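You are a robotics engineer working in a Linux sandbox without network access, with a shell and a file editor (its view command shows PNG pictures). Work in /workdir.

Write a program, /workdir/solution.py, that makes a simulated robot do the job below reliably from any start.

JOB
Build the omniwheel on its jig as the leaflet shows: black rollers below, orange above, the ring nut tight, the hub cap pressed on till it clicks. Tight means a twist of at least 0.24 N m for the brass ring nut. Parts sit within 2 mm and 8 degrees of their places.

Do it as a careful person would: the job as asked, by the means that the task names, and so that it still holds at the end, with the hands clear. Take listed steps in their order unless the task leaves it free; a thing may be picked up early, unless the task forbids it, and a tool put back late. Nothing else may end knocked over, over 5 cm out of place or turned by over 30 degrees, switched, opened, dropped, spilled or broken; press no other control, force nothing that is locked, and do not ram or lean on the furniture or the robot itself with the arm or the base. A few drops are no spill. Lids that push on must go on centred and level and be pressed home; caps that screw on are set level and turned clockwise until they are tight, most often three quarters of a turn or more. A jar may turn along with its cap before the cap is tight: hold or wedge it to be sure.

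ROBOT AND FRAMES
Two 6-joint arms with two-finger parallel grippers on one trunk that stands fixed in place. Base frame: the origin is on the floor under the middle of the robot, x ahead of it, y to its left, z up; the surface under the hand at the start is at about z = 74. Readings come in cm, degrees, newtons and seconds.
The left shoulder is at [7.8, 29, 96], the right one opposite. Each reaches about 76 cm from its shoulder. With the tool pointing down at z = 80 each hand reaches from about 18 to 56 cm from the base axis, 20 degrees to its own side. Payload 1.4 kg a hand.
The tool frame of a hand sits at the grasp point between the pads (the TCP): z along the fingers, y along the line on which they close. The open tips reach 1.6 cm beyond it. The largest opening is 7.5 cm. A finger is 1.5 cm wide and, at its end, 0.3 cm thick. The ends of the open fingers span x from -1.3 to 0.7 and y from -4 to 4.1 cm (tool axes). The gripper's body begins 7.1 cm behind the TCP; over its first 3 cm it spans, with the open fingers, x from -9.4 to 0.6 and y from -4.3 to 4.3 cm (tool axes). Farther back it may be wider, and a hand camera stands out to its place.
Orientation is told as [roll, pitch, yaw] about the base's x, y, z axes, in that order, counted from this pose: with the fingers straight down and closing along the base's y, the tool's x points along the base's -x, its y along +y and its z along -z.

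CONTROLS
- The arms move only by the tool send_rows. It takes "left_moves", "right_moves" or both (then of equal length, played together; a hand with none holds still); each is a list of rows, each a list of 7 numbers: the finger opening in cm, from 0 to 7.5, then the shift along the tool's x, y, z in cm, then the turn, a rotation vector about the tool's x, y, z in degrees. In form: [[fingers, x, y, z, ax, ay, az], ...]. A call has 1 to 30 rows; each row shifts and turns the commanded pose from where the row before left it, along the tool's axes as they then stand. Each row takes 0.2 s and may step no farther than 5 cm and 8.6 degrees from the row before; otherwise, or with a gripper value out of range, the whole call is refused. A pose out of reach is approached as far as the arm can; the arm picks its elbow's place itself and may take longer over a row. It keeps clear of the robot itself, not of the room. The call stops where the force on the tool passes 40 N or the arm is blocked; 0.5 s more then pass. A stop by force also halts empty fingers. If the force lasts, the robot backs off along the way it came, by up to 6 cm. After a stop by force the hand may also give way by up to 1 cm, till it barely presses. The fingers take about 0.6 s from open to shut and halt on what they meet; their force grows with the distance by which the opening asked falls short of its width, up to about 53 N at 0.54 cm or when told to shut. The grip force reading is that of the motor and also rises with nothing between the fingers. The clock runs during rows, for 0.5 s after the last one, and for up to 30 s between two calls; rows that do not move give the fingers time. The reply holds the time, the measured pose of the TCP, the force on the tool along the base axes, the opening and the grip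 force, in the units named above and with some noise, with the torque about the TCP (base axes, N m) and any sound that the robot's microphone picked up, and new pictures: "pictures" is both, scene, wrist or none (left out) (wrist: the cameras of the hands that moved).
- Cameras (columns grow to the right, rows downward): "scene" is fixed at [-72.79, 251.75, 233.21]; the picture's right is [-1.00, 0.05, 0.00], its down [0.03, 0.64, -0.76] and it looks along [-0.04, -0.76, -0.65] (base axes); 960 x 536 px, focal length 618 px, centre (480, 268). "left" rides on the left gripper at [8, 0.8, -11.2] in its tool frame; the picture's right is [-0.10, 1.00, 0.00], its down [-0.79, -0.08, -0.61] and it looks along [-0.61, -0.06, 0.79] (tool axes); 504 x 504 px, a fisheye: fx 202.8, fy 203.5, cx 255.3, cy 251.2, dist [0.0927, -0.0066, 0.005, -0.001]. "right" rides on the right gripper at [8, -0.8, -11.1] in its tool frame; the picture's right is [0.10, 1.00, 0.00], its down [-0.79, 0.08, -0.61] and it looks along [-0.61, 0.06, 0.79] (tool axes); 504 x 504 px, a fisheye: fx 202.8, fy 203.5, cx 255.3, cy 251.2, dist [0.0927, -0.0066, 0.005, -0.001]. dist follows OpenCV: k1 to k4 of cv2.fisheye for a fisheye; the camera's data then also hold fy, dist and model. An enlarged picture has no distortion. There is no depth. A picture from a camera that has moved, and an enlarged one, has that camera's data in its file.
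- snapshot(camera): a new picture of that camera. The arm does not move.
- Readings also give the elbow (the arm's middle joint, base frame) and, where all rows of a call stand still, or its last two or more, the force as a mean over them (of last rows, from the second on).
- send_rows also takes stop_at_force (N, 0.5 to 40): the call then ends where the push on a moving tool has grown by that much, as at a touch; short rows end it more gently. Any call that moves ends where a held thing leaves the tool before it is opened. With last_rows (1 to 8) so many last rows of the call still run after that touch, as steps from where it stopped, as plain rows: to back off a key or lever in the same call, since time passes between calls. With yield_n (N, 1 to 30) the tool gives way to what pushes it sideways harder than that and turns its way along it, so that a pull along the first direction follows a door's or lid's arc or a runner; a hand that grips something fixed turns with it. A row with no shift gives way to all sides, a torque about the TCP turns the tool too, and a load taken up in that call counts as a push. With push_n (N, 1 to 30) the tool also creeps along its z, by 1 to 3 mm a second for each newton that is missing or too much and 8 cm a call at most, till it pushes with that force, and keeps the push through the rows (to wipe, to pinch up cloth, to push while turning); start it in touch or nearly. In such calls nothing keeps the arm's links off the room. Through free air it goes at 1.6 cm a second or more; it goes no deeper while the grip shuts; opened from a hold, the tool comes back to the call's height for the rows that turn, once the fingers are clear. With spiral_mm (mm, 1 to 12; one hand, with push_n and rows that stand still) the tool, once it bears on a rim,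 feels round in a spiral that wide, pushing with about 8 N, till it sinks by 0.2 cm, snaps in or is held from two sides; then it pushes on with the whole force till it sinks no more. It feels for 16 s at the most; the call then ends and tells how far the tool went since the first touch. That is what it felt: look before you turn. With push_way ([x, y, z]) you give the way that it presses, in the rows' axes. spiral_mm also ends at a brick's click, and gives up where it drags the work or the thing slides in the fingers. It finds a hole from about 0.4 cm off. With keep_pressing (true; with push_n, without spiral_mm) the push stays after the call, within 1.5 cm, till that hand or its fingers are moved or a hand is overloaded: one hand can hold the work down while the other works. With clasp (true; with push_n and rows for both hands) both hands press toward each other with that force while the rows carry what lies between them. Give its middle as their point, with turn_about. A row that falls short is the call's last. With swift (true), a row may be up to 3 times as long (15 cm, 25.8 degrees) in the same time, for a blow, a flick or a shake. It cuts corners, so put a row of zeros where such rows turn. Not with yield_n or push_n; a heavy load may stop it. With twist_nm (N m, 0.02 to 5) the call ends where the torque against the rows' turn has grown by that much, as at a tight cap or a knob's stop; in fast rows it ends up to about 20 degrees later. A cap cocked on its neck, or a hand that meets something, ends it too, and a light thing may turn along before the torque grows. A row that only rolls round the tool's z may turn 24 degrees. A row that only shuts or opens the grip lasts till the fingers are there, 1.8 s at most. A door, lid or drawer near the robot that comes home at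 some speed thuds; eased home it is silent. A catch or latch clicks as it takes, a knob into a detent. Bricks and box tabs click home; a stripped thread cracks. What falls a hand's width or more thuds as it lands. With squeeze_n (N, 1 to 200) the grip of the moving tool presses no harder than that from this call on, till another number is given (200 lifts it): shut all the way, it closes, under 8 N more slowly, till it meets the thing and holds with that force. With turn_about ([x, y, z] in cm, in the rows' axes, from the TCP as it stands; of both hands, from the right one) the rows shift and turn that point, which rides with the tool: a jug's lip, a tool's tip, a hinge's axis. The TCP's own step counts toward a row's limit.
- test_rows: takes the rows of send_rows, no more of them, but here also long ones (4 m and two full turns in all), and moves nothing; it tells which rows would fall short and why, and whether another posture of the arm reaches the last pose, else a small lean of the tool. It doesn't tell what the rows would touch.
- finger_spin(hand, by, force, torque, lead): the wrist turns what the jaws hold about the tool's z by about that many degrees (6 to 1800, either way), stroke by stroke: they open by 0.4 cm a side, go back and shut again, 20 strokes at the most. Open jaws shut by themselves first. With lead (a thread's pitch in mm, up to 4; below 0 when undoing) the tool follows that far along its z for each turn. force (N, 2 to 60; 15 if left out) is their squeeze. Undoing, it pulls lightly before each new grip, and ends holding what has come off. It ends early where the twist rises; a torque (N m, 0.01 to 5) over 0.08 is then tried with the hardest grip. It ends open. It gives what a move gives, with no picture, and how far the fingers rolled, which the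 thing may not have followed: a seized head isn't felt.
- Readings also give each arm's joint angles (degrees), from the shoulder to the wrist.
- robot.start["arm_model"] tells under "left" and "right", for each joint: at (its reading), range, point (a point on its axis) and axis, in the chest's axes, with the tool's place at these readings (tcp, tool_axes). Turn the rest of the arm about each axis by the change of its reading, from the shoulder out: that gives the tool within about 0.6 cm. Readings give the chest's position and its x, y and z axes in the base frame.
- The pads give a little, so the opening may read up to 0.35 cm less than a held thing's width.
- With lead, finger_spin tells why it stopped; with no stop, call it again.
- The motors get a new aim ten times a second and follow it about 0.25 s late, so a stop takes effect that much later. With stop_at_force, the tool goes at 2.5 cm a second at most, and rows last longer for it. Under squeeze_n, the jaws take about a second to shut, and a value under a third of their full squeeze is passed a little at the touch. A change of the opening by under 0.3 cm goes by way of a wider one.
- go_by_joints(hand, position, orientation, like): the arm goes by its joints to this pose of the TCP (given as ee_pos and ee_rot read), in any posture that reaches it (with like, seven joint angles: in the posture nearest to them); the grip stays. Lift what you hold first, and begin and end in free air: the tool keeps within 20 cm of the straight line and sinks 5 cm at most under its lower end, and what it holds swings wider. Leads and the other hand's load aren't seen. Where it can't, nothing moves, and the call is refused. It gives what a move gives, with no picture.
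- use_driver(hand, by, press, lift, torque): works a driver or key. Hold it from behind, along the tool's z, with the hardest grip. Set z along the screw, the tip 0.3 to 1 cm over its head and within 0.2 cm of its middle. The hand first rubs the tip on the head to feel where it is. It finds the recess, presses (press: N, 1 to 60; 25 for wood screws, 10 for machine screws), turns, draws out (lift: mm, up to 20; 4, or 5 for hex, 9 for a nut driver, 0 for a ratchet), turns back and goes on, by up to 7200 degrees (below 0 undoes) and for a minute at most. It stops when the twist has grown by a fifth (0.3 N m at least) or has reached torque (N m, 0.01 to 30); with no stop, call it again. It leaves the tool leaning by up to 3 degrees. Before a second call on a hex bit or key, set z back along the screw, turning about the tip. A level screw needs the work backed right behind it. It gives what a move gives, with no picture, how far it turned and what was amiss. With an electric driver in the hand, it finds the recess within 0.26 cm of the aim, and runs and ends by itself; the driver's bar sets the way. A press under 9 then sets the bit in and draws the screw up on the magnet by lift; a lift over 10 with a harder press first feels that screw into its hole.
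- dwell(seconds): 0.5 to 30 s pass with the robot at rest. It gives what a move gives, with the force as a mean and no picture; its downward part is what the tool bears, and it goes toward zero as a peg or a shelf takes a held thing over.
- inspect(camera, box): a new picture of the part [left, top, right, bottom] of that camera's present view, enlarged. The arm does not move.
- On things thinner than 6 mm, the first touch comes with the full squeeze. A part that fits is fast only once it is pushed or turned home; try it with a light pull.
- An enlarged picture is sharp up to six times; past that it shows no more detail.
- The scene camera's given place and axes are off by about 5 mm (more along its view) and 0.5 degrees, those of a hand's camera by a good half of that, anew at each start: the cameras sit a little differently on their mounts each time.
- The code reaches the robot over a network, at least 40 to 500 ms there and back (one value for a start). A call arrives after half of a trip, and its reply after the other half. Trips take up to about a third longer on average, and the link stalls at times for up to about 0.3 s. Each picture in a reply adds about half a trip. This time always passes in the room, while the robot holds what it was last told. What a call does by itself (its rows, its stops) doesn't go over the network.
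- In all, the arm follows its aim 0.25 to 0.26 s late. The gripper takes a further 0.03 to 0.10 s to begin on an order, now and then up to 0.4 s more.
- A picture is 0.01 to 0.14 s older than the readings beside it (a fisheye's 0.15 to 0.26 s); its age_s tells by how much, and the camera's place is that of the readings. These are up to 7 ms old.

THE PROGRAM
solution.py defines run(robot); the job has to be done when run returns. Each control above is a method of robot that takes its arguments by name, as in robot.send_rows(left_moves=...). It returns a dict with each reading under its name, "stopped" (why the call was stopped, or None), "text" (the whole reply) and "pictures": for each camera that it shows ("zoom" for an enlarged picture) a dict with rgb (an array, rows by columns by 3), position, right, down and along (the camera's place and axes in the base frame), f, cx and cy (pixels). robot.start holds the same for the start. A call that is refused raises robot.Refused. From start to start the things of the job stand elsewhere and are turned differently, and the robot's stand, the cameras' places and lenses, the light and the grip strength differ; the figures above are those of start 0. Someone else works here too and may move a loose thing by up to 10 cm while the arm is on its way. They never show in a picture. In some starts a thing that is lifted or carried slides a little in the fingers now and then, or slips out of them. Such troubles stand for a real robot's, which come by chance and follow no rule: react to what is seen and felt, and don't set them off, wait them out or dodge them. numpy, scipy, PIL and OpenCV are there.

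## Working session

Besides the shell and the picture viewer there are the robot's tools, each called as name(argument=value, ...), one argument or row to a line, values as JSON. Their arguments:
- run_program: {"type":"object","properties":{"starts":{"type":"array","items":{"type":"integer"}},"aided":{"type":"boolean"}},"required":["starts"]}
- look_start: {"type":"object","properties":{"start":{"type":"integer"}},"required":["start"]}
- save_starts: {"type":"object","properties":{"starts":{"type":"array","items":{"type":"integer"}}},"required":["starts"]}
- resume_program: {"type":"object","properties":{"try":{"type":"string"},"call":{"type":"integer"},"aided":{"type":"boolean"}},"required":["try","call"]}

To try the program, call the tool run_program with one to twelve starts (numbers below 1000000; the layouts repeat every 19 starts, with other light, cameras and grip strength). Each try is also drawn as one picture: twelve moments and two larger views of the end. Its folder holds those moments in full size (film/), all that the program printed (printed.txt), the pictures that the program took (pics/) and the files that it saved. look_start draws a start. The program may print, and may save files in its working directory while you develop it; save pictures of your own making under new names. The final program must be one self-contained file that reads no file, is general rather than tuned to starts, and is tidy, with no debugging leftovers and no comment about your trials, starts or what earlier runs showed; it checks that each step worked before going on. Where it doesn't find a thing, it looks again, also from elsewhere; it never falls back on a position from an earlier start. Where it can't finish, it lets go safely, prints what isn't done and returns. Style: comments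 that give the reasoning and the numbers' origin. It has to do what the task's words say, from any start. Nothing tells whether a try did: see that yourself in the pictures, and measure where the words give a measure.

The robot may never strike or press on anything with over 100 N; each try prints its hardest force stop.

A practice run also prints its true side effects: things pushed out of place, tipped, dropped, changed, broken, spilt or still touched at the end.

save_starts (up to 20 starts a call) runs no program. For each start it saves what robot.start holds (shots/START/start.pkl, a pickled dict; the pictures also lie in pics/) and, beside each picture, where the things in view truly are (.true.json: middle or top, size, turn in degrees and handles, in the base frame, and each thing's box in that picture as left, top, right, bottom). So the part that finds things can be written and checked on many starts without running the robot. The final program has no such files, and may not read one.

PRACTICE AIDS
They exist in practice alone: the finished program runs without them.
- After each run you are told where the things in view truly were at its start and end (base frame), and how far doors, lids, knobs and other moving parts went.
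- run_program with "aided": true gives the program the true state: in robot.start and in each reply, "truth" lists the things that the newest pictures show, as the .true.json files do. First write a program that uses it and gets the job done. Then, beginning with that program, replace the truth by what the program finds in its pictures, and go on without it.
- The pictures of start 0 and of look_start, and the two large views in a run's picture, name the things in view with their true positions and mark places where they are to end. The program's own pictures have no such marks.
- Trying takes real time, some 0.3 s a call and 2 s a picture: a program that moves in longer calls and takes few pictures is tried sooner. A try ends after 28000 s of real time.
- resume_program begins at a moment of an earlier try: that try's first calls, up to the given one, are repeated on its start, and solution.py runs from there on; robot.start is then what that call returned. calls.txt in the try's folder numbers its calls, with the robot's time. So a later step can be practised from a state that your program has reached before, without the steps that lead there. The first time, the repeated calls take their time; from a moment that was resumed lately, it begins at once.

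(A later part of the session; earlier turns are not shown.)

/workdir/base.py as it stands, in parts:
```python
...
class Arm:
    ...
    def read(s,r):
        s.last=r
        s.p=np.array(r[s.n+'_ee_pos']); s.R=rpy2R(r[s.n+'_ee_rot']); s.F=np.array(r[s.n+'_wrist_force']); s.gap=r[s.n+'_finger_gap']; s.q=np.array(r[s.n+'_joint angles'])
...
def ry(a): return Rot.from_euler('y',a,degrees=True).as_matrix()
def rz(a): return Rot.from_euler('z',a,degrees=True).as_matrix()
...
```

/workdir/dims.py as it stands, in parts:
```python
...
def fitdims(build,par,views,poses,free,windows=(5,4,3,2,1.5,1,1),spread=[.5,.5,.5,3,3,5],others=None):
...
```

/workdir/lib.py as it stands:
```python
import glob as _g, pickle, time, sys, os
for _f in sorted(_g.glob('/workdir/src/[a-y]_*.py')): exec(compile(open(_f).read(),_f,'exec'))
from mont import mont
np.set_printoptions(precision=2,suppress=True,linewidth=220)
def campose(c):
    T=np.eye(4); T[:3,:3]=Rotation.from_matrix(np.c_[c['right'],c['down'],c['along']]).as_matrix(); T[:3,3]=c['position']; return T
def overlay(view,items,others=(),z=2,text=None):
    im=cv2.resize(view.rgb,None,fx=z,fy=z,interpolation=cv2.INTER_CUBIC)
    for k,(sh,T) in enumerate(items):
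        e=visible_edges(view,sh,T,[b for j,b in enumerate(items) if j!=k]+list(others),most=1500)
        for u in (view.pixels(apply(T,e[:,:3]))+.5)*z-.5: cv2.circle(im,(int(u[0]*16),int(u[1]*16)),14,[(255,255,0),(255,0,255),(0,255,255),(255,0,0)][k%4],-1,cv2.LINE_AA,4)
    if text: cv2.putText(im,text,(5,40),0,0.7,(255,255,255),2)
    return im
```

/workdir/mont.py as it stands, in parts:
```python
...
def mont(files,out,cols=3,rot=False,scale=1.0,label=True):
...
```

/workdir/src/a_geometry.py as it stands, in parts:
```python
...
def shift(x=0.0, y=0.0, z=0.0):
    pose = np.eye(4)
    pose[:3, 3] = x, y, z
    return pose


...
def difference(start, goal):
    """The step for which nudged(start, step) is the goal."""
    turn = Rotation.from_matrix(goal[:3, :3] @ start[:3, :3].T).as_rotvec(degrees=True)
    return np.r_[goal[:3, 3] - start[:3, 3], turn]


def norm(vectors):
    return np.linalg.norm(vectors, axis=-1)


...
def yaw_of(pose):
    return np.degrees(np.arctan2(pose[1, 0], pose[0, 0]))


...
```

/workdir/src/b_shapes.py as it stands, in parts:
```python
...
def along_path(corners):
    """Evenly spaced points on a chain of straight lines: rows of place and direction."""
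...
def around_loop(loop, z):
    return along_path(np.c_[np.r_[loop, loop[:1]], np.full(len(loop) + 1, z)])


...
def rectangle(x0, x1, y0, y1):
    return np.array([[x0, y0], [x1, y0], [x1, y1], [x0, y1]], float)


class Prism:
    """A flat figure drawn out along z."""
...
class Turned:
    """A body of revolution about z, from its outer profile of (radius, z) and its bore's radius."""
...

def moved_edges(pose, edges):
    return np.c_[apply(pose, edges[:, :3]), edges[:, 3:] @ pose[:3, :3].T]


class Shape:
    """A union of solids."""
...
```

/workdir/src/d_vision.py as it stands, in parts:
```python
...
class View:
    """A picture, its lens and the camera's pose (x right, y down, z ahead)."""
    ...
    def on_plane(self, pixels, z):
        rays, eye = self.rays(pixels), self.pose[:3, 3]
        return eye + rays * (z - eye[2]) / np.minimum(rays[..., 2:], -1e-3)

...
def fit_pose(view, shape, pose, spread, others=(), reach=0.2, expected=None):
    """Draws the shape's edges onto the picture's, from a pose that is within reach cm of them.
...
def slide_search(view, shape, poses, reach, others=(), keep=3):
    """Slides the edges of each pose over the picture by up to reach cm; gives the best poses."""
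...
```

```bash
cd /workdir; cat dims.py t4.py mont.py; python3 -c "
import pickle
from mont import mont
o=pickle.load(open('runs/007_start19/out.pkl','rb'))
print([ (c['name'],c['hand']) for c in o]); print(o[0].keys()); print(o[0]['truth'][:3])
mont([c['rgb'] for c in o],'my/s19.png',4,2,1.0)
"
```

```text
from lib import *
from scipy.spatial import cKDTree
def fitdims(build,par,views,poses,free,windows=(5,4,3,2,1.5,1,1),spread=[.5,.5,.5,3,3,5],others=None):
    par=dict(par); poses=list(poses); exp=list(poses); n=len(free)
    for w in windows:
        sh=build(**par); D=0.02
        alt=[build(**dict(par,**{k:par[k]+D})) for k in free]
        data=[]
        for i,(v,T) in enumerate(zip(views,poses)):
            e=visible_edges(v,sh,T,others[i] if others else (),most=2500); px,nr=projected(v,e,T); off,st=edge_candidates(v,px,nr,3*w)
            J=[((v.pixels(apply(nudged(T,s),e[:,:3]))-px)*nr).sum(1)/.01 for s in .01*np.eye(6)]
            for a in alt:
                ae=a.edges_from(apply(inv(T),v.pose[:3,3])); d,ix=cKDTree(ae*[1,1,1,.3,.3,.3]).query(e*[1,1,1,.3,.3,.3])
                p2,n2=projected(v,ae[ix],T); j=((p2-px)*unit(nr+n2)).sum(1)/D; j[d>.09]=0; J.append(j)
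            data.append((np.stack(J,1),off,st))
        N=len(views); x=np.zeros(6*N+n)
        for it in range(6):
            H=np.diag(np.r_[np.tile(np.array(spread,float)**-2,N),np.full(n,100.)]); b=np.zeros(6*N+n); sup=[]
            for i,(J,off,st) in enumerate(data):
                ix=np.r_[6*i:6*i+6,6*N:6*N+n]
                ne=st*np.exp(-.5*((off-(J@x[ix])[:,None])/w)**2); W=ne/(ne.sum(1,keepdims=True)+.2)/w**2
                H[np.ix_(ix,ix)]+=J.T@(J*W.sum(1,keepdims=True)); b[ix]+=J.T@(W*off).sum(1); sup.append(ne.max(1).mean())
            x=np.linalg.solve(H,b)
        poses=[nudged(T,x[6*i:6*i+6]) for i,T in enumerate(poses)]
        for k,d in zip(free,x[6*N:]): par[k]+=d
    print({k:round(float(v),3) for k,v in par.items()},'sup',np.array(sup))
    return par,poses,build(**par)
def init(c,sh,ys,P=None,reach=3):
    v=View(c,campose(c)); P=c['P'] if P is None else P
    Q=slide_search(v,sh,[shift(P[0],P[1],74)@rz(y) for y in ys],reach)
    return v,max([fit_pose(v,sh,p,[1,1,.3,2,2,10],reach=.25) for p in Q],key=lambda f:f.support).pose
from lib import *
from scipy.optimize import least_squares
D=pickle.load(open('my/cal0.pkl','rb'))
def chain(s,q):
    F=[shift(6,30*s,96)@rz(-s*q[0])]
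    for M in (shift(2)@ry(q[1]),shift(z=26.4)@ry(q[2]-90),shift(24.5,0,6)@ry(q[3]),shift(7.4)@rz(s*(q[4]-90)),rx(-s*q[5]),ry(90)@shift(4.4,0,16.63)): F.append(F[-1]@M)
    return F
def torques(s,q):
    F=chain(s,q); ax=[-s*F[0][:3,2],F[1][:3,1],F[2][:3,1],F[3][:3,1],s*F[4][:3,2],-s*F[5][:3,0]]
    M=[(1,1.3,[0,0,13]),(2,.9,[12,0,5]),(3,.45,[5,0,5]),(4,.35,[2,0,0]),(5,.7,[8,0,-.7])]
    return np.array([sum(np.cross(apply(F[k],c)-F[j][:3,3],[0,0,-m*.0981])@ax[j] for k,m,c in M if k>=j) for j in range(6)])
for hand,s in (('left',1),('right',-1)):
    E=[d for d in D if d['hand']==hand]
    print('fk-pos',np.array([d['R'].T@(chain(s,d['q'])[-1][:3,3]-d['p']) for d in E]).T)
    Xs=[inv(chain(s,d['q'])[-1])@d['cam'] for d in E]; dd=np.array([difference(Xs[0],X) for X in Xs]); X0=nudged(Xs[0],dd.mean(0)); print('cam',X0[:3,3],dd.std(0))
    for d in E: d['tau']=torques(s,d['q']); d['fix']=d['cam']@inv(chain(s,d['q'])[-1]@X0)
    print('tau',np.array([d['tau'] for d in E]).mean(0),np.array([d['tau'] for d in E]).std(0))
    def res(x,use):
        x=x*use; out=[]
        J=nudged(shift(48.2,9.8,74)@rz(1),x[:6]); X=nudged(X0,x[6:12])
        for d in E:
            T=d['fix']@chain(s,d['q']+x[12:18]+x[18:24]*d['tau'])[-1]@X@d['obj']
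            out.append(difference(J,T))
        return np.array(out)
    for nm,use in [('off',[1,1,0,0,0,1]+[1]*6+[0,1,1,1,1,1]+[0]*6),('off+base',[1]*12+[0,1,1,1,1,1]+[0]*6),('off+flex',[1,1,0,0,0,1]+[1]*6+[0,1,1,1,1,1]+[0,1,1,1,1,0]),('all',[1]*12+[0,1,1,1,1,1]+[0,1,1,1,1,1])]:
        use=np.array(use)
        r=least_squares(lambda x:np.r_[(res(x,use)/[.03,.03,.03,.12,.12,.12]).ravel(),x/np.r_[[3]*6,[.3]*6,[3]*6,[1]*6]],np.zeros(24))
        print(hand,nm,r.x[:6],'X',r.x[6:12],'off',r.x[12:18],'flex',r.x[18:],'\n   rms',res(r.x,use).std(0))
    print(res(r.x,use))
    print('tool err')
    J=shift(48.05,9.85,74)
    for d in E: print(difference(d['cam']@inv(X0),J@inv(d['obj'])@inv(nudged(X0,r.x[6:12]*[0,0,0,1,1,1]))),d['q'])
    use=np.array([0,0,0,0,0,0]+[1]*6+[1,1,1,1,1,1]+[0,1,1,1,1,0]); x0=np.zeros(24); x0[:6]=[-.15,.05,0,0,0,-1]
    r=least_squares(lambda x:np.r_[(res(x*use+x0,1)/[.03,.03,.03,.12,.12,.12]).ravel(),x/np.r_[[3]*6,[.3]*6,[3]*6,[1]*6]],np.zeros(24))
    print('FIXED',r.x[6:12],r.x[12:18],r.x[18:],np.sqrt((res(r.x*use+x0,1)**2).mean(0)))
import sys
from PIL import Image, ImageDraw
def mont(files,out,cols=3,rot=False,scale=1.0,label=True):
    ims=[Image.open(f).convert('RGB') if isinstance(f,str) else Image.fromarray(f) for f in files]
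    if rot: ims=[i.rotate(180) for i in ims]
    if scale!=1: ims=[i.resize((int(i.width*scale),int(i.height*scale)),Image.LANCZOS) for i in ims]
    w=max(i.width for i in ims); h=max(i.height for i in ims)
    rows=(len(ims)+cols-1)//cols
    M=Image.new('RGB',(w*min(cols,len(ims)),h*rows))
    for k,i in enumerate(ims):
        M.paste(i,((k%cols)*w,(k//cols)*h))
        if label: ImageDraw.Draw(M).text(((k%cols)*w+3,(k//cols)*h+3),files[k].split('/')[-1] if isinstance(files[k],str) else str(k),fill=(255,255,0))
    M.save(out)
if __name__=='__main__':
    a=sys.argv[1:]; out=a[0]; cols=int(a[1]); rot='r' in a[2]; sc=float(a[2].replace('r','') or 1)
    mont(a[3:],out,cols,rot,sc)
[('s0', 'left'), ('s1', 'left'), ('s2', 'left'), ('s3', 'left'), ('s4', 'left'), ('fing', 'left'), ('s0', 'right'), ('s1', 'right'), ('s2', 'right'), ('s3', 'right'), ('s4', 'right'), ('fing', 'right')]
dict_keys(['position', 'right', 'down', 'along', 'f', 'cx', 'cy', 'fy', 'dist', 'model', 'age_s', 'rgb', 'name', 'hand', 'p', 'R', 'q', 'gap', 'truth'])
[{'name': 'wheel hub', 'centre': [60.4, 8.2, 78.2], 'size': [3.4, 3.9, 8.4], 'yaw': -154.0, 'tilt': 0, 'foot_top_z': [74.0, 82.4]}, {'name': 'grey lower disc', 'centre': [74.6, 32.0, 74.6], 'size': [9.3, 9.6, 1.3], 'yaw': -1.0, 'tilt': 0, 'foot_top_z': [74.0, 75.3]}, {'name': 'white middle disc', 'centre': [60.3, 24.7, 75.1], 'size': [9.6, 9.6, 2.2], 'yaw': 103.0, 'tilt': 0, 'foot_top_z': [74.0, 76.2]}]
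```

View /workdir/my/s19.png

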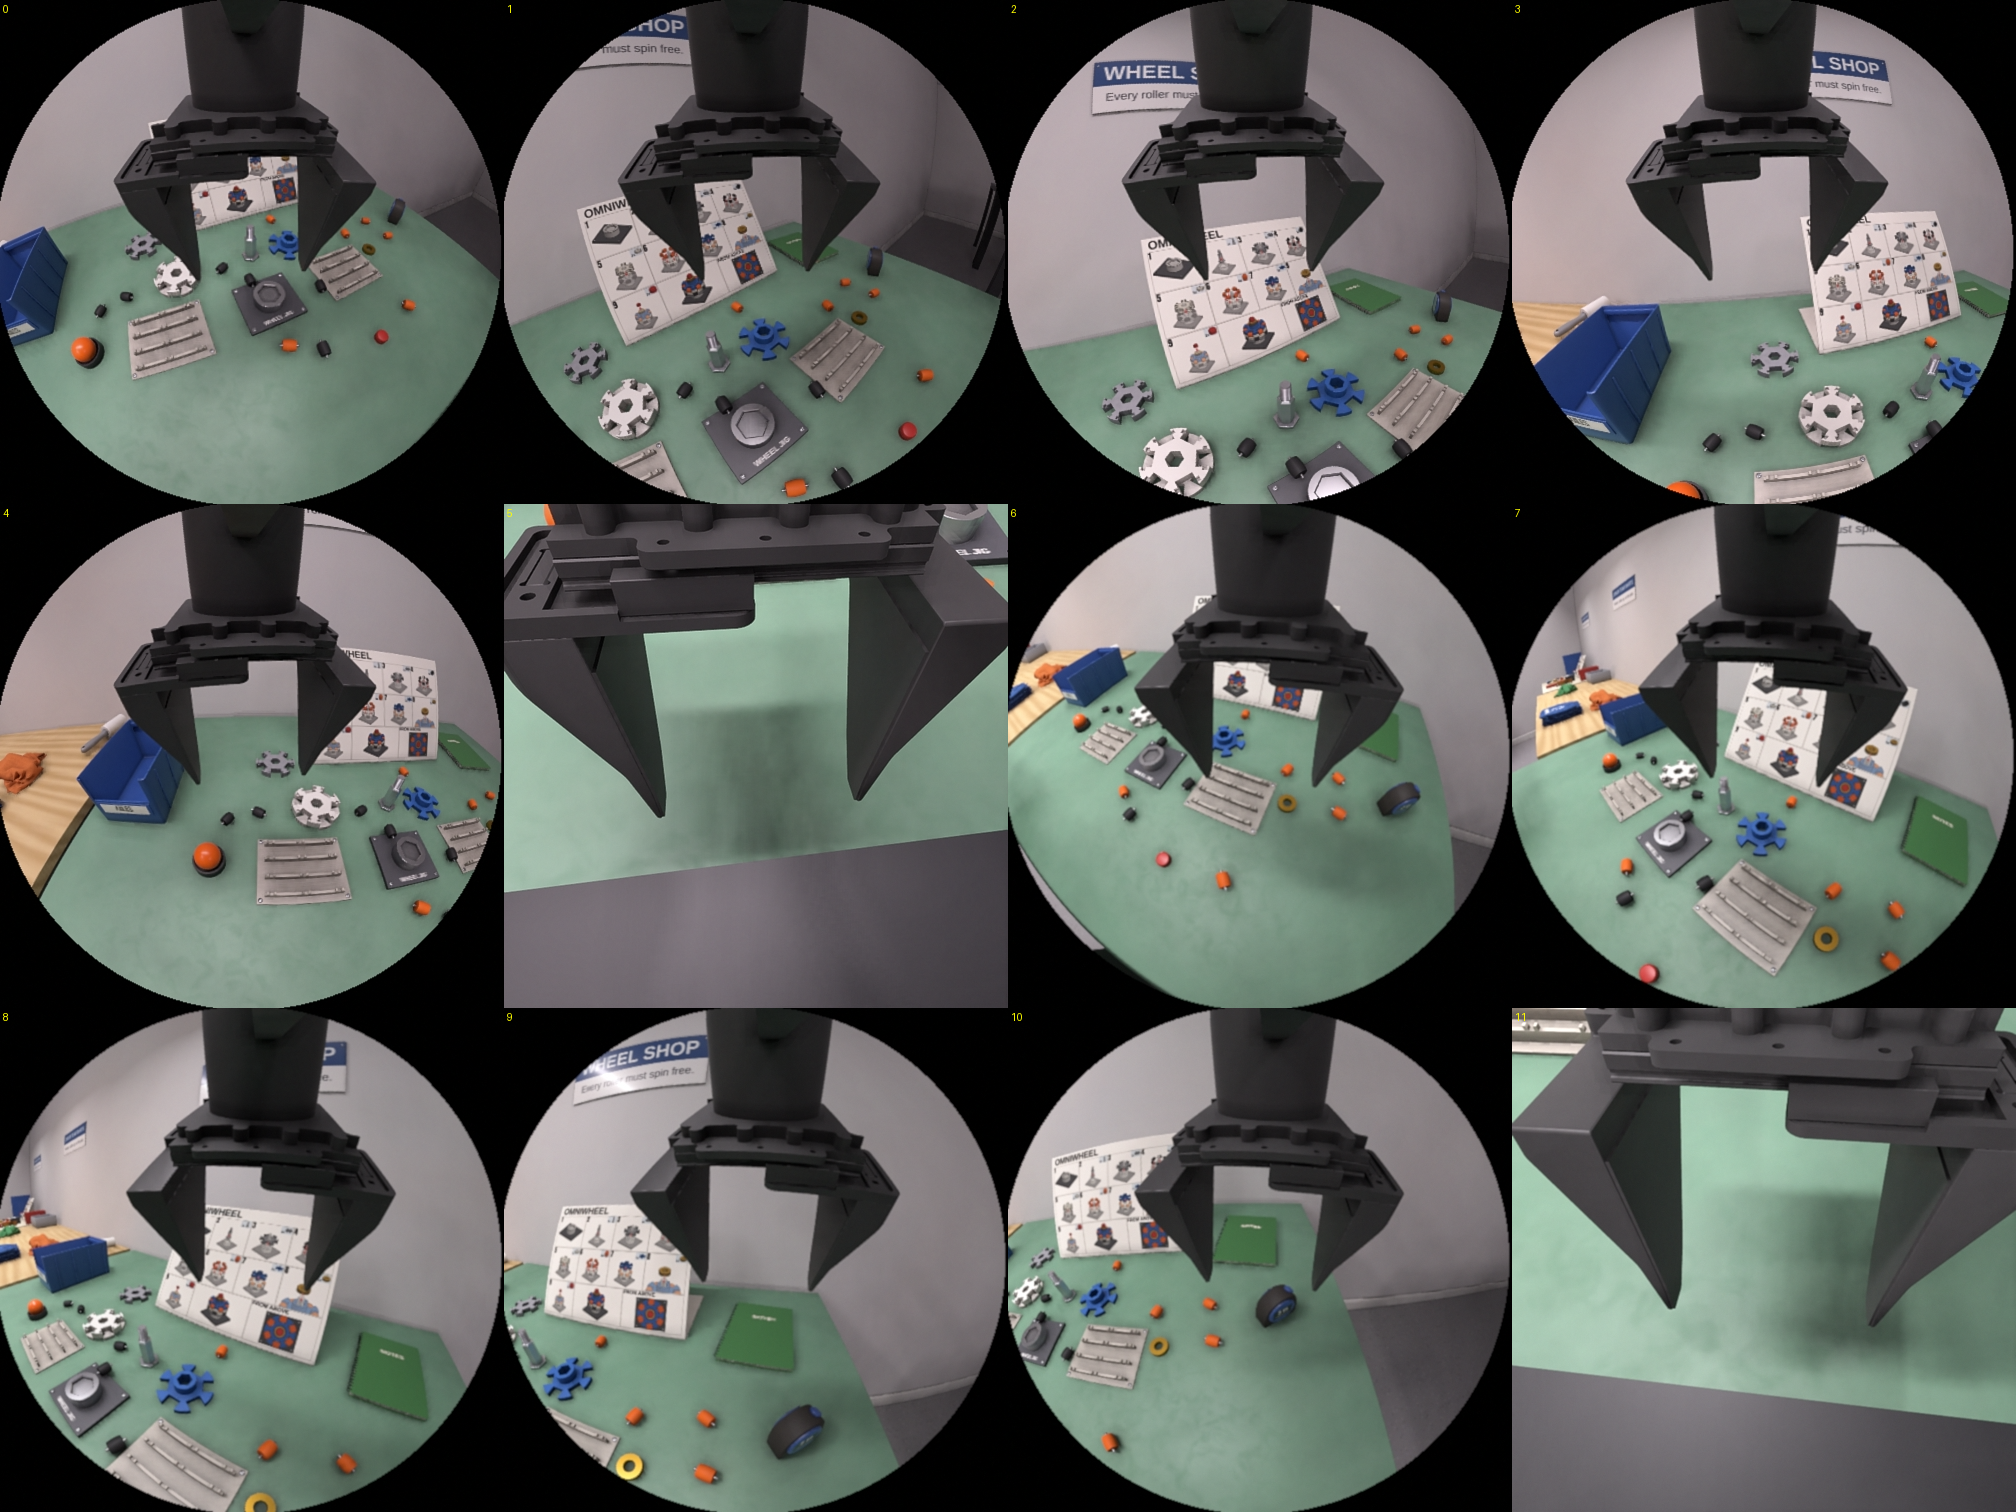

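```bash
cd /workdir; python3 -c "
from lib import *
o=pickle.load(open('runs/004_start0/out.pkl','rb'))
print(type(o), list(o.keys()) if isinstance(o,dict) else len(o))
for k,c in o.items(): print(k,[x for x in c.keys() if x!='rgb'][:14],c['f'],c['position'])
ks=[k for k in o if any(s in k for s in ('nut','orange','cap','black','rack'))]
mont([o[k]['rgb'] for k in ks],'my/a.png',3,True,1.0); print(ks)
"
```

```text
<class 'dict'> ['jig2_f', 'jig2', 'hub1_f', 'hub1', 'white1_f', 'white1', 'grey1_f', 'grey1', 'rack_f', 'rack', 'black_f', 'black', 'blue1_f', 'blue1', 'nut_f', 'nut', 'orange_f', 'orange', 'cap_f', 'cap']
jig2_f ['position', 'right', 'down', 'along', 'f', 'cx', 'cy', 'fy', 'dist', 'model', 'age_s'] 202.8 [35.34 10.71 94.38]
jig2 ['position', 'right', 'down', 'along', 'f', 'cx', 'cy', 'age_s'] 771.6 [35.34 10.71 94.38]
hub1_f ['position', 'right', 'down', 'along', 'f', 'cx', 'cy', 'fy', 'dist', 'model', 'age_s'] 202.8 [42.02  8.98 93.93]
hub1 ['position', 'right', 'down', 'along', 'f', 'cx', 'cy', 'age_s'] 840.7 [42.02  8.98 93.92]
white1_f ['position', 'right', 'down', 'along', 'f', 'cx', 'cy', 'fy', 'dist', 'model', 'age_s'] 202.8 [43.54 25.54 95.12]
white1 ['position', 'right', 'down', 'along', 'f', 'cx', 'cy', 'age_s'] 784.8 [43.53 25.54 95.11]
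grey1_f ['position', 'right', 'down', 'along', 'f', 'cx', 'cy', 'fy', 'dist', 'model', 'age_s'] 202.8 [50.09 32.79 95.24]
grey1 ['position', 'right', 'down', 'along', 'f', 'cx', 'cy', 'age_s'] 1000.3 [50.09 32.79 95.24]
rack_f ['position', 'right', 'down', 'along', 'f', 'cx', 'cy', 'fy', 'dist', 'model', 'age_s'] 202.8 [36.91 30.91 96.97]
rack ['position', 'right', 'down', 'along', 'f', 'cx', 'cy', 'age_s'] 535.0 [36.91 30.89 96.99]
black_f ['position', 'right', 'down', 'along', 'f', 'cx', 'cy', 'fy', 'dist', 'model', 'age_s'] 202.8 [36.05 10.72 95.74]
black ['position', 'right', 'down', 'along', 'f', 'cx', 'cy', 'age_s'] 865.6 [36.05 10.72 95.74]
blue1_f ['position', 'right', 'down', 'along', 'f', 'cx', 'cy', 'fy', 'dist', 'model', 'age_s'] 202.8 [ 42.39 -10.15  94.64]
blue1 ['position', 'right', 'down', 'along', 'f', 'cx', 'cy', 'age_s'] 868.2 [ 42.39 -10.15  94.64]
nut_f ['position', 'right', 'down', 'along', 'f', 'cx', 'cy', 'fy', 'dist', 'model', 'age_s'] 202.8 [ 39.46 -21.92  94.12]
nut ['position', 'right', 'down', 'along', 'f', 'cx', 'cy', 'age_s'] 1027.4 [ 39.46 -21.92  94.13]
orange_f ['position', 'right', 'down', 'along', 'f', 'cx', 'cy', 'fy', 'dist', 'model', 'age_s'] 202.8 [ 33.32 -15.53  96.11]
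orange ['position', 'right', 'down', 'along', 'f', 'cx', 'cy', 'age_s'] 1040.8 [ 33.32 -15.53  96.11]
cap_f ['position', 'right', 'down', 'along', 'f', 'cx', 'cy', 'fy', 'dist', 'model', 'age_s'] 202.8 [ 19.33 -12.91  93.06]
cap ['position', 'right', 'down', 'along', 'f', 'cx', 'cy', 'age_s'] 1042.0 [ 19.33 -12.91  93.06]
['rack_f', 'rack', 'black_f', 'black', 'nut_f', 'nut', 'orange_f', 'orange', 'cap_f', 'cap']
```

View /workdir/my/a.png

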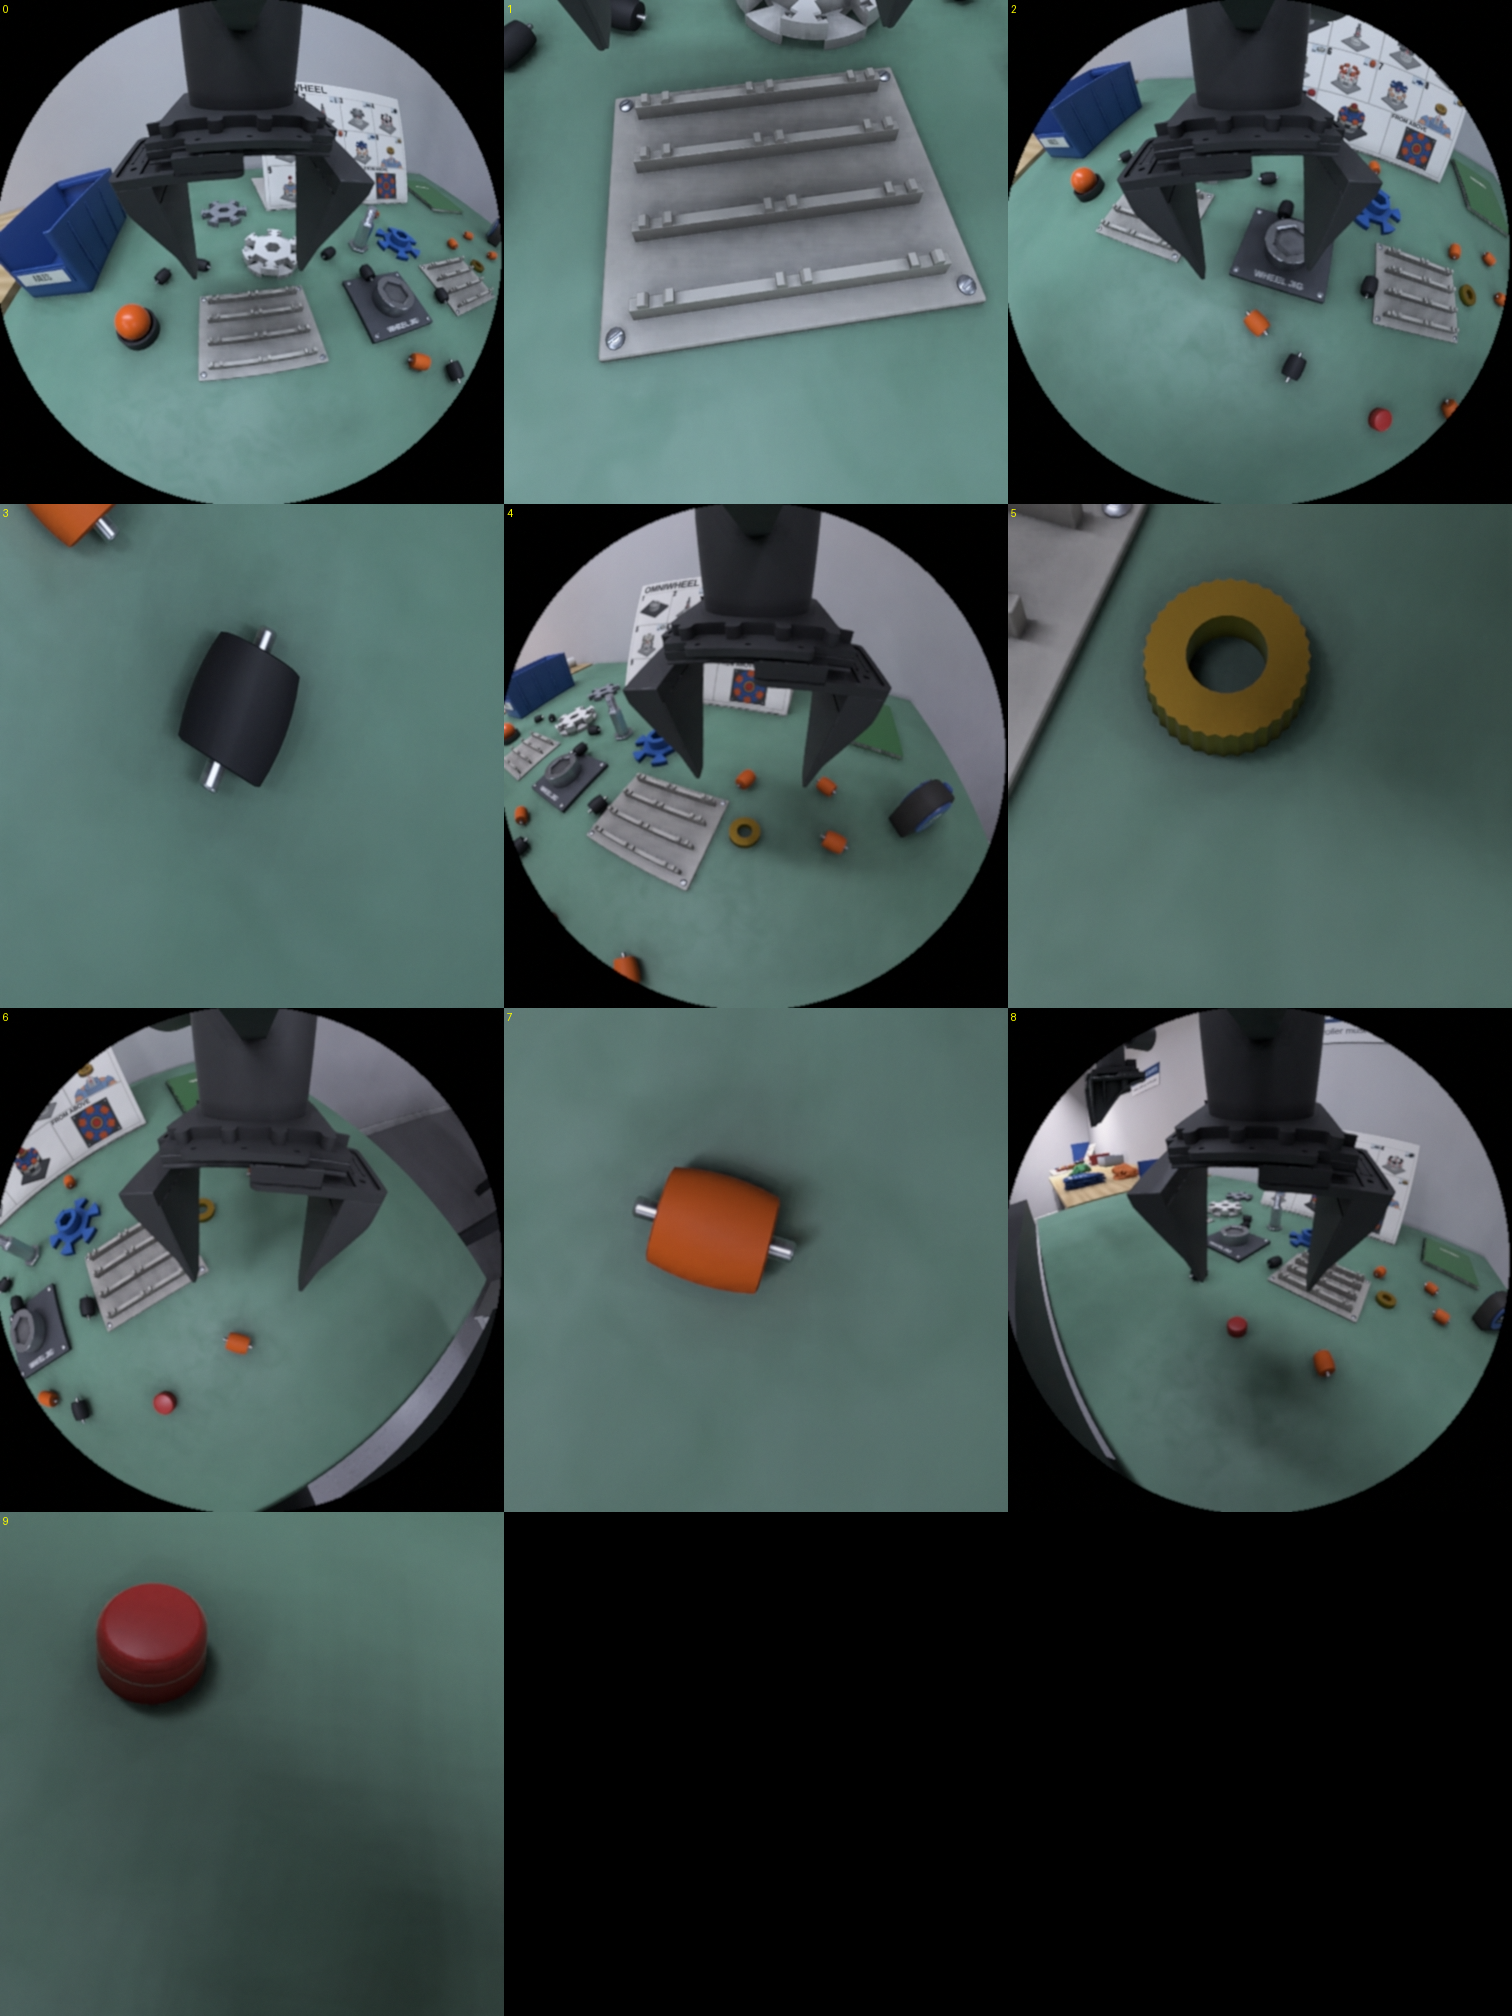

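```bash
cd /workdir; cat > t5.py <<'EOF'
from dims import *
o=pickle.load(open('runs/004_start0/out.pkl','rb'))
S=pickle.load(open('runs/007_start19/out.pkl','rb'))
tr={}
for c in S:
    for t in c['truth'] or []: tr[(t['name'],tuple(t['centre']))]=t
for t in tr.values(): print(t['name'],t['centre'],t['size'],t['yaw'],t['tilt'],end=' | ')
print()
ims=[]
def roller(r=1.0,e=0.82,h=1.1,p=0.18,l=1.6):
    z=np.linspace(-h,h,12)
    return Shape(Turned(np.c_[r-(r-e)*(z/h)**2,z],frame=ry(90)),Turned([(p,-l),(p,l)],frame=ry(90)))
def ini(k,sh,ys,px,z):
    c=o[k]; v=View(c,campose(c)); P=v.on_plane(503-np.array(px),74+z+sh.middle[2])
    Q=slide_search(v,sh,[shift(P[0],P[1],74+z)@rz(y) for y in ys],1)
    f=max([fit_pose(v,sh,p,[1,1,1,2,2,10],reach=.25) for p in Q],key=lambda f:f.support); print(k,f.pose[:3,3],yaw_of(f.pose),f.support); return v,f.pose
V,T=zip(ini('black',roller(),range(0,180,15),(240,205),1),ini('orange',roller(),range(0,180,15),(210,222),1))
for v,t in zip(V,T):
    par,P,sh=fitdims(roller,dict(r=1.0,e=0.82,h=1.1,p=0.18,l=1.6),[v],[t],['e','h','p','l']); ims.append(overlay(v,[(sh,P[0])],z=1)); print(P[0][:3,3])
def nut(r=1.6,b=.78,h=.9): return Shape(Turned([(r,0),(r,h)],b))
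v,t=ini('nut',nut(),[0],(218,163),0); par,P,sh=fitdims(nut,dict(r=1.6,b=.78,h=.9),[v],[t],['b','h']); ims.append(overlay(v,[(sh,P[0])],z=1)); print(P[0][:3,3])
def cap(r=1.1,h=1.3,c=.1): return Shape(Turned([(r,0),(r,h-.2),(r-c,h)]))
v,t=ini('cap',cap(),[0],(152,130),0); par,P,sh=fitdims(cap,dict(r=1.1,h=1.3,c=.1),[v],[t],['h','c']); ims.append(overlay(v,[(sh,P[0])],z=1)); print(P[0][:3,3])
def rack(a=6,b=7,t=.4,x0=1.35,x1=4.05,w=.25,l=5.6,h=1.0):
    return Shape(Prism([rectangle(-a,a,-b,b)],0,t),*[Prism([rectangle(x-w,x+w,-l,l)],t,h) for x in (-x1,-x0,x0,x1)])
c=o['rack']; v=View(c,campose(c)); print(v.on_plane(503-np.array([(112,98),(386,68),(482,298),(96,358)]),74.4))
print(v.on_plane(503-np.array([(134,110),(133,160),(130,230),(128,308),(444,262)]),75))
v,t=ini('rack',rack(),[-5,0,5],(268,185),0); par,P,sh=fitdims(rack,dict(a=6,b=7,t=.4,x0=1.35,x1=4.05,w=.25,l=5.6,h=1.0),[v],[t],['a','b','t','x0','x1','w','l','h'],spread=[1,1,.02,3,3,5],windows=(8,8,6,5,4,3,2,1.5,1,1)); ims.append(overlay(v,[(sh,P[0])],z=1)); print(P[0][:3,3])
mont(ims,'my/a.png',3,True)
EOF
python3 t5.py
```

```text
wheel hub [60.4, 8.2, 78.2] [3.4, 3.9, 8.4] -154.0 0 | grey lower disc [74.6, 32.0, 74.6] [9.3, 9.6, 1.3] -1.0 0 | white middle disc [60.3, 24.7, 75.1] [9.6, 9.6, 2.2] 103.0 0 | blue top disc [60.0, -1.3, 75.3] [9.6, 9.3, 2.5] -87.0 0 | black barrel roller [35.8, 6.2, 75.0] [3.2, 2.0, 2.0] 169.0 0 | black barrel roller [59.1, 36.0, 75.0] [3.2, 2.0, 2.0] -117.0 0 | black barrel roller [52.9, 11.5, 75.8] [3.2, 2.0, 2.0] -1.0 0 | black barrel roller [58.8, 15.4, 75.0] [3.2, 2.0, 2.0] 119.0 0 | black barrel roller [46.3, -0.6, 75.0] [3.2, 2.0, 2.0] -13.0 67 | black barrel roller [57.5, 41.9, 75.0] [3.2, 2.0, 2.0] -35.0 0 | orange barrel roller [70.1, -1.9, 75.0] [3.2, 2.0, 2.0] -172.0 0 |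 orange barrel roller [51.3, -28.9, 75.0] [3.2, 2.0, 2.0] 74.0 0 | orange barrel roller [57.0, -17.2, 75.0] [3.2, 2.0, 2.0] -19.0 0 | orange barrel roller [33.8, -14.8, 75.0] [3.2, 2.0, 2.0] -138.0 0 | orange barrel roller [59.0, -27.6, 75.0] [3.2, 2.0, 2.0] 57.0 0 | orange barrel roller [38.8, 10.9, 75.0] [3.2, 2.0, 2.0] -120.0 0 | brass ring nut [50.1, -19.3, 74.4] [3.4, 3.2, 0.9] -64.0 0 | 
black [36.07  6.11 75.18] 170.490327104132 0.6361225337667077
orange [ 34.38 -14.16  74.3 ] 40.62765612892703 0.6049579040101302
{'r': 1.0, 'e': 0.861, 'h': 1.094, 'p': 0.06, 'l': 1.546} sup [0.72]
[36.06  6.08 75.09]
{'r': 1.0, 'e': 0.867, 'h': 1.088, 'p': 0.04, 'l': 1.515} sup [0.74]
[ 34.37 -14.16  74.26]
nut [ 50.6  -18.48  75.3 ] 0.9006112820536167 0.5848497878508413
{'r': 1.6, 'b': 0.794, 'h': 0.849} sup [0.65]
[ 50.55 -18.49  75.4 ]
cap [31.77 -2.32 75.91] 1.4080811360289176 0.6090057372123637
{'r': 1.1, 'h': 1.161, 'c': 0.147} sup [0.82]
[31.32 -2.72 76.63]
[[53.69 36.28 74.4 ]
 [54.07 21.94 74.4 ]
 [43.01 21.56 74.4 ]
 [42.55 35.9  74.4 ]]
[[52.43 35.02 75.  ]
 [49.77 34.92 75.  ]
 [46.67 34.86 75.  ]
 [43.84 34.77 75.  ]
 [44.2  22.73 75.  ]]
rack [48.46 29.02 74.52] 1.8801507032794647 0.3814373381458425
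{'a': 5.555, 'b': 7.17, 't': -0.099, 'x0': 1.503, 'x1': 4.312, 'w': -0.0, 'l': 6.009, 'h': 0.926} sup [0.8]
[48.12 28.95 74.53]
```

View /workdir/my/a.png

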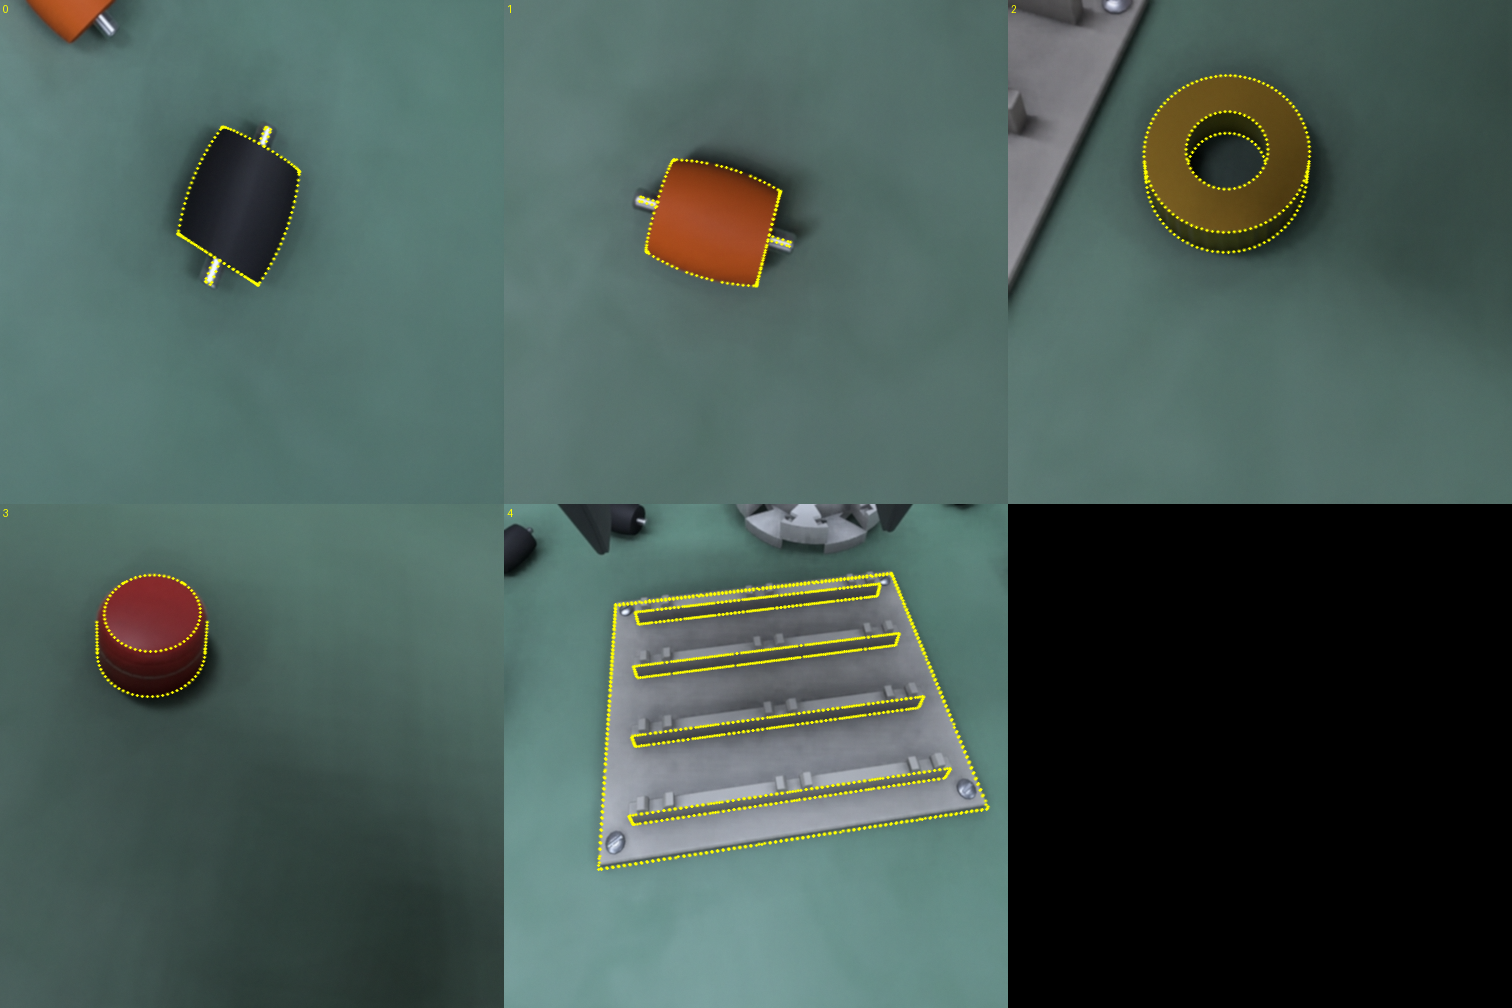

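```bash
cd /workdir; python3 - <<'EOF'
s=open('src/b_shapes.py').read()
s=s.replace('''def moved_edges(pose, edges):''','''class Lofted:
    """A body whose cross-sections are rectangles, from rows of (z, x0, x1, y0, y1) with rising z."""

    def __init__(self, sections, frame=np.eye(4)):
        self.sections, self.frame = np.array(sections, float), frame
        rings = np.array([np.c_[rectangle(*row[1:]), np.full(4, row[0])] for row in self.sections])
        self.edges = np.vstack([along_path(rings[:, corner]) for corner in range(4)]
                               + [around_loop(rings[-1, :, :2], rings[-1, 0, 2])])

    def bounds(self, z):
        return [np.interp(z, self.sections[:, 0], column) for column in self.sections.T[1:]]

    def distance(self, points):
        x, y, z = np.moveaxis(points, -1, 0)
        x0, x1, y0, y1 = self.bounds(z)
        return np.max([x0 - x, x - x1, y0 - y, y - y1, self.sections[0, 0] - z, z - self.sections[-1, 0]], axis=0)

    def outline(self, eye):
        return np.zeros((0, 6))

    def skin(self, heights, spacings):
        """Points round the cross-sections at these heights."""
        points = []
        for z, spacing in np.broadcast(heights, spacings):
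            corners = np.c_[rectangle(*self.bounds(z)), np.full(4, z)]
            for a, b in zip(corners, np.roll(corners, 1, 0)):
                points.extend(np.linspace(a, b, int(np.ceil(norm(b - a) / spacing)), endpoint=False))
        return np.array(points)


def moved_edges(pose, edges):''')
open('src/b_shapes.py','w').write(s)
EOF
cat > t6.py <<'EOF'
from dims import *
MIR=np.diag([1,-1,1,1.])
def fingers(tz=1.6,tb=-.6,tf=.6,ti=0,to=.28,kz=-1.12,kb=-2.96,kf=.6,ki=.07,ko=.81,rz_=-5.4,rb=-6.7,rf=.6,ri=.55,ro=2.88,gap=7.5):
    S=[(rz_,rb,rf,ri,ro),(kz,kb,kf,ki,ko),(tz,tb,tf,ti,to)]
    return Shape(Lofted(S,shift(y=gap/2)),Lofted(S,MIR@shift(y=gap/2)))
V=[];ims=[];P=[]
sh=fingers()
for st in range(19,29):
    for c in pickle.load(open('runs/007_start%d/out.pkl'%st,'rb')):
        if c['name']!='fing': continue
        T=np.eye(4); T[:3,:3]=c['R']; T[:3,3]=c['p']; X=inv(T)@campose(c)
        v=View(c,X); f=fit_pose(v,sh,np.eye(4),[.3,.3,.3,.7,.7,.7],reach=.4); print(st,c['hand'],c['gap'],X[:3,3],difference(np.eye(4),f.pose),round(f.support,2),c['f'])
        V.append(v);P.append(f.pose)
print(np.mean([difference(np.eye(4),p) for p in P[0::2]],0),np.mean([difference(np.eye(4),p) for p in P[1::2]],0),np.std([difference(np.eye(4),p) for p in P],0))
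for k in (0,1): print(np.mean([v.pose for v in V[k::2]],0).round(4).tolist())
mont([overlay(V[k],[(sh,P[k])],z=2)[100:900] for k in (0,3)],'my/a.png',2,True)
EOF
python3 t6.py
```

```text
19 left 7.53 [  8.01   0.73 -11.15] [-0.13 -0.25 -0.16 -0.46  2.72 -0.46] 0.67 371.2
19 right 7.49 [  7.96  -0.83 -11.09] [ 0.02 -0.36 -0.16 -0.06  2.1   0.07] 0.68 371.2
20 left 7.5 [  8.01   0.77 -11.13] [ 0.39 -0.18 -0.47 -0.61  1.81 -0.81] 0.65 371.2
20 right 7.47 [  7.93  -0.73 -11.11] [ 0.11 -0.02 -0.34 -0.05  1.84 -0.42] 0.66 371.2
21 left 7.49 [  7.98   0.81 -11.13] [ 0.42  0.15 -0.44  0.01  2.1  -0.13] 0.67 371.2
21 right 7.5 [  8.03  -0.77 -11.08] [ 0.16  0.17 -0.13  0.44  2.18  0.55] 0.64 371.2
22 left 7.5 [  7.96   0.81 -11.14] [-0.35  0.31 -0.14 -0.    2.4  -0.51] 0.67 371.2
22 right 7.49 [  8.09  -0.78 -11.02] [-0.35  0.19  0.19  0.12  2.74  0.31] 0.66 371.2
23 left 7.51 [  8.     0.73 -11.13] [-0.05  0.1  -0.25  0.    1.98 -0.37] 0.68 371.2
23 right 7.48 [  7.88  -0.82 -11.06] [-0.05  0.09 -0.19 -0.35  1.92 -0.3 ] 0.66 371.2
24 left 7.5 [  7.98   0.75 -11.15] [-0.41 -0.06  0.25 -0.37  2.57 -0.27] 0.66 371.2
24 right 7.51 [  7.9   -0.76 -11.09] [-0.41  0.14  0.67  0.33  2.43  0.32] 0.65 371.2
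25 left 7.54 [  8.03   0.83 -11.15] [-0.34 -0.19 -0.46 -0.52  1.95 -0.88] 0.64 371.2
25 right 7.52 [  8.1   -0.76 -11.07] [-0.    0.27 -0.14 -0.39  2.33  0.16] 0.67 371.2
26 left 7.5 [  8.02   0.79 -11.15] [-0.17  0.26 -0.18 -0.9   2.13 -0.4 ] 0.63 371.2
26 right 7.49 [  7.96  -0.84 -11.07] [-0.17  0.11 -0.25  0.11  2.25  0.28] 0.63 371.2
27 left 7.49 [  8.     0.77 -11.15] [ 0.18  0.12 -0.64 -0.45  2.27 -0.12] 0.64 371.2
27 right 7.49 [  8.04  -0.79 -10.97] [-0.5   0.17  0.66  0.56  2.52  0.2 ] 0.64 371.2
28 left 7.49 [  8.02   0.78 -11.15] [ 0.12 -0.05  0.02 -0.48  2.43 -0.73] 0.64 371.2
28 right 7.51 [  8.01  -0.82 -11.07] [-0.21 -0.01 -0.16 -0.08  2.13  0.29] 0.65 371.2
[-0.04  0.02 -0.25 -0.38  2.24 -0.47] [-0.14  0.07  0.01  0.06  2.24  0.15] [0.26 0.18 0.33 0.37 0.27 0.41]
[[-0.0973, -0.787, -0.6092, 8.0014], [0.9953, -0.0772, -0.0593, 0.7763], [-0.0003, -0.6121, 0.7908, -11.1416], [0.0, 0.0, 0.0, 1.0]]
[[0.0974, -0.787, -0.6092, 7.9883], [0.9952, 0.077, 0.0596, -0.7899], [-0.0, -0.6121, 0.7908, -11.0624], [0.0, 0.0, 0.0, 1.0]]
```

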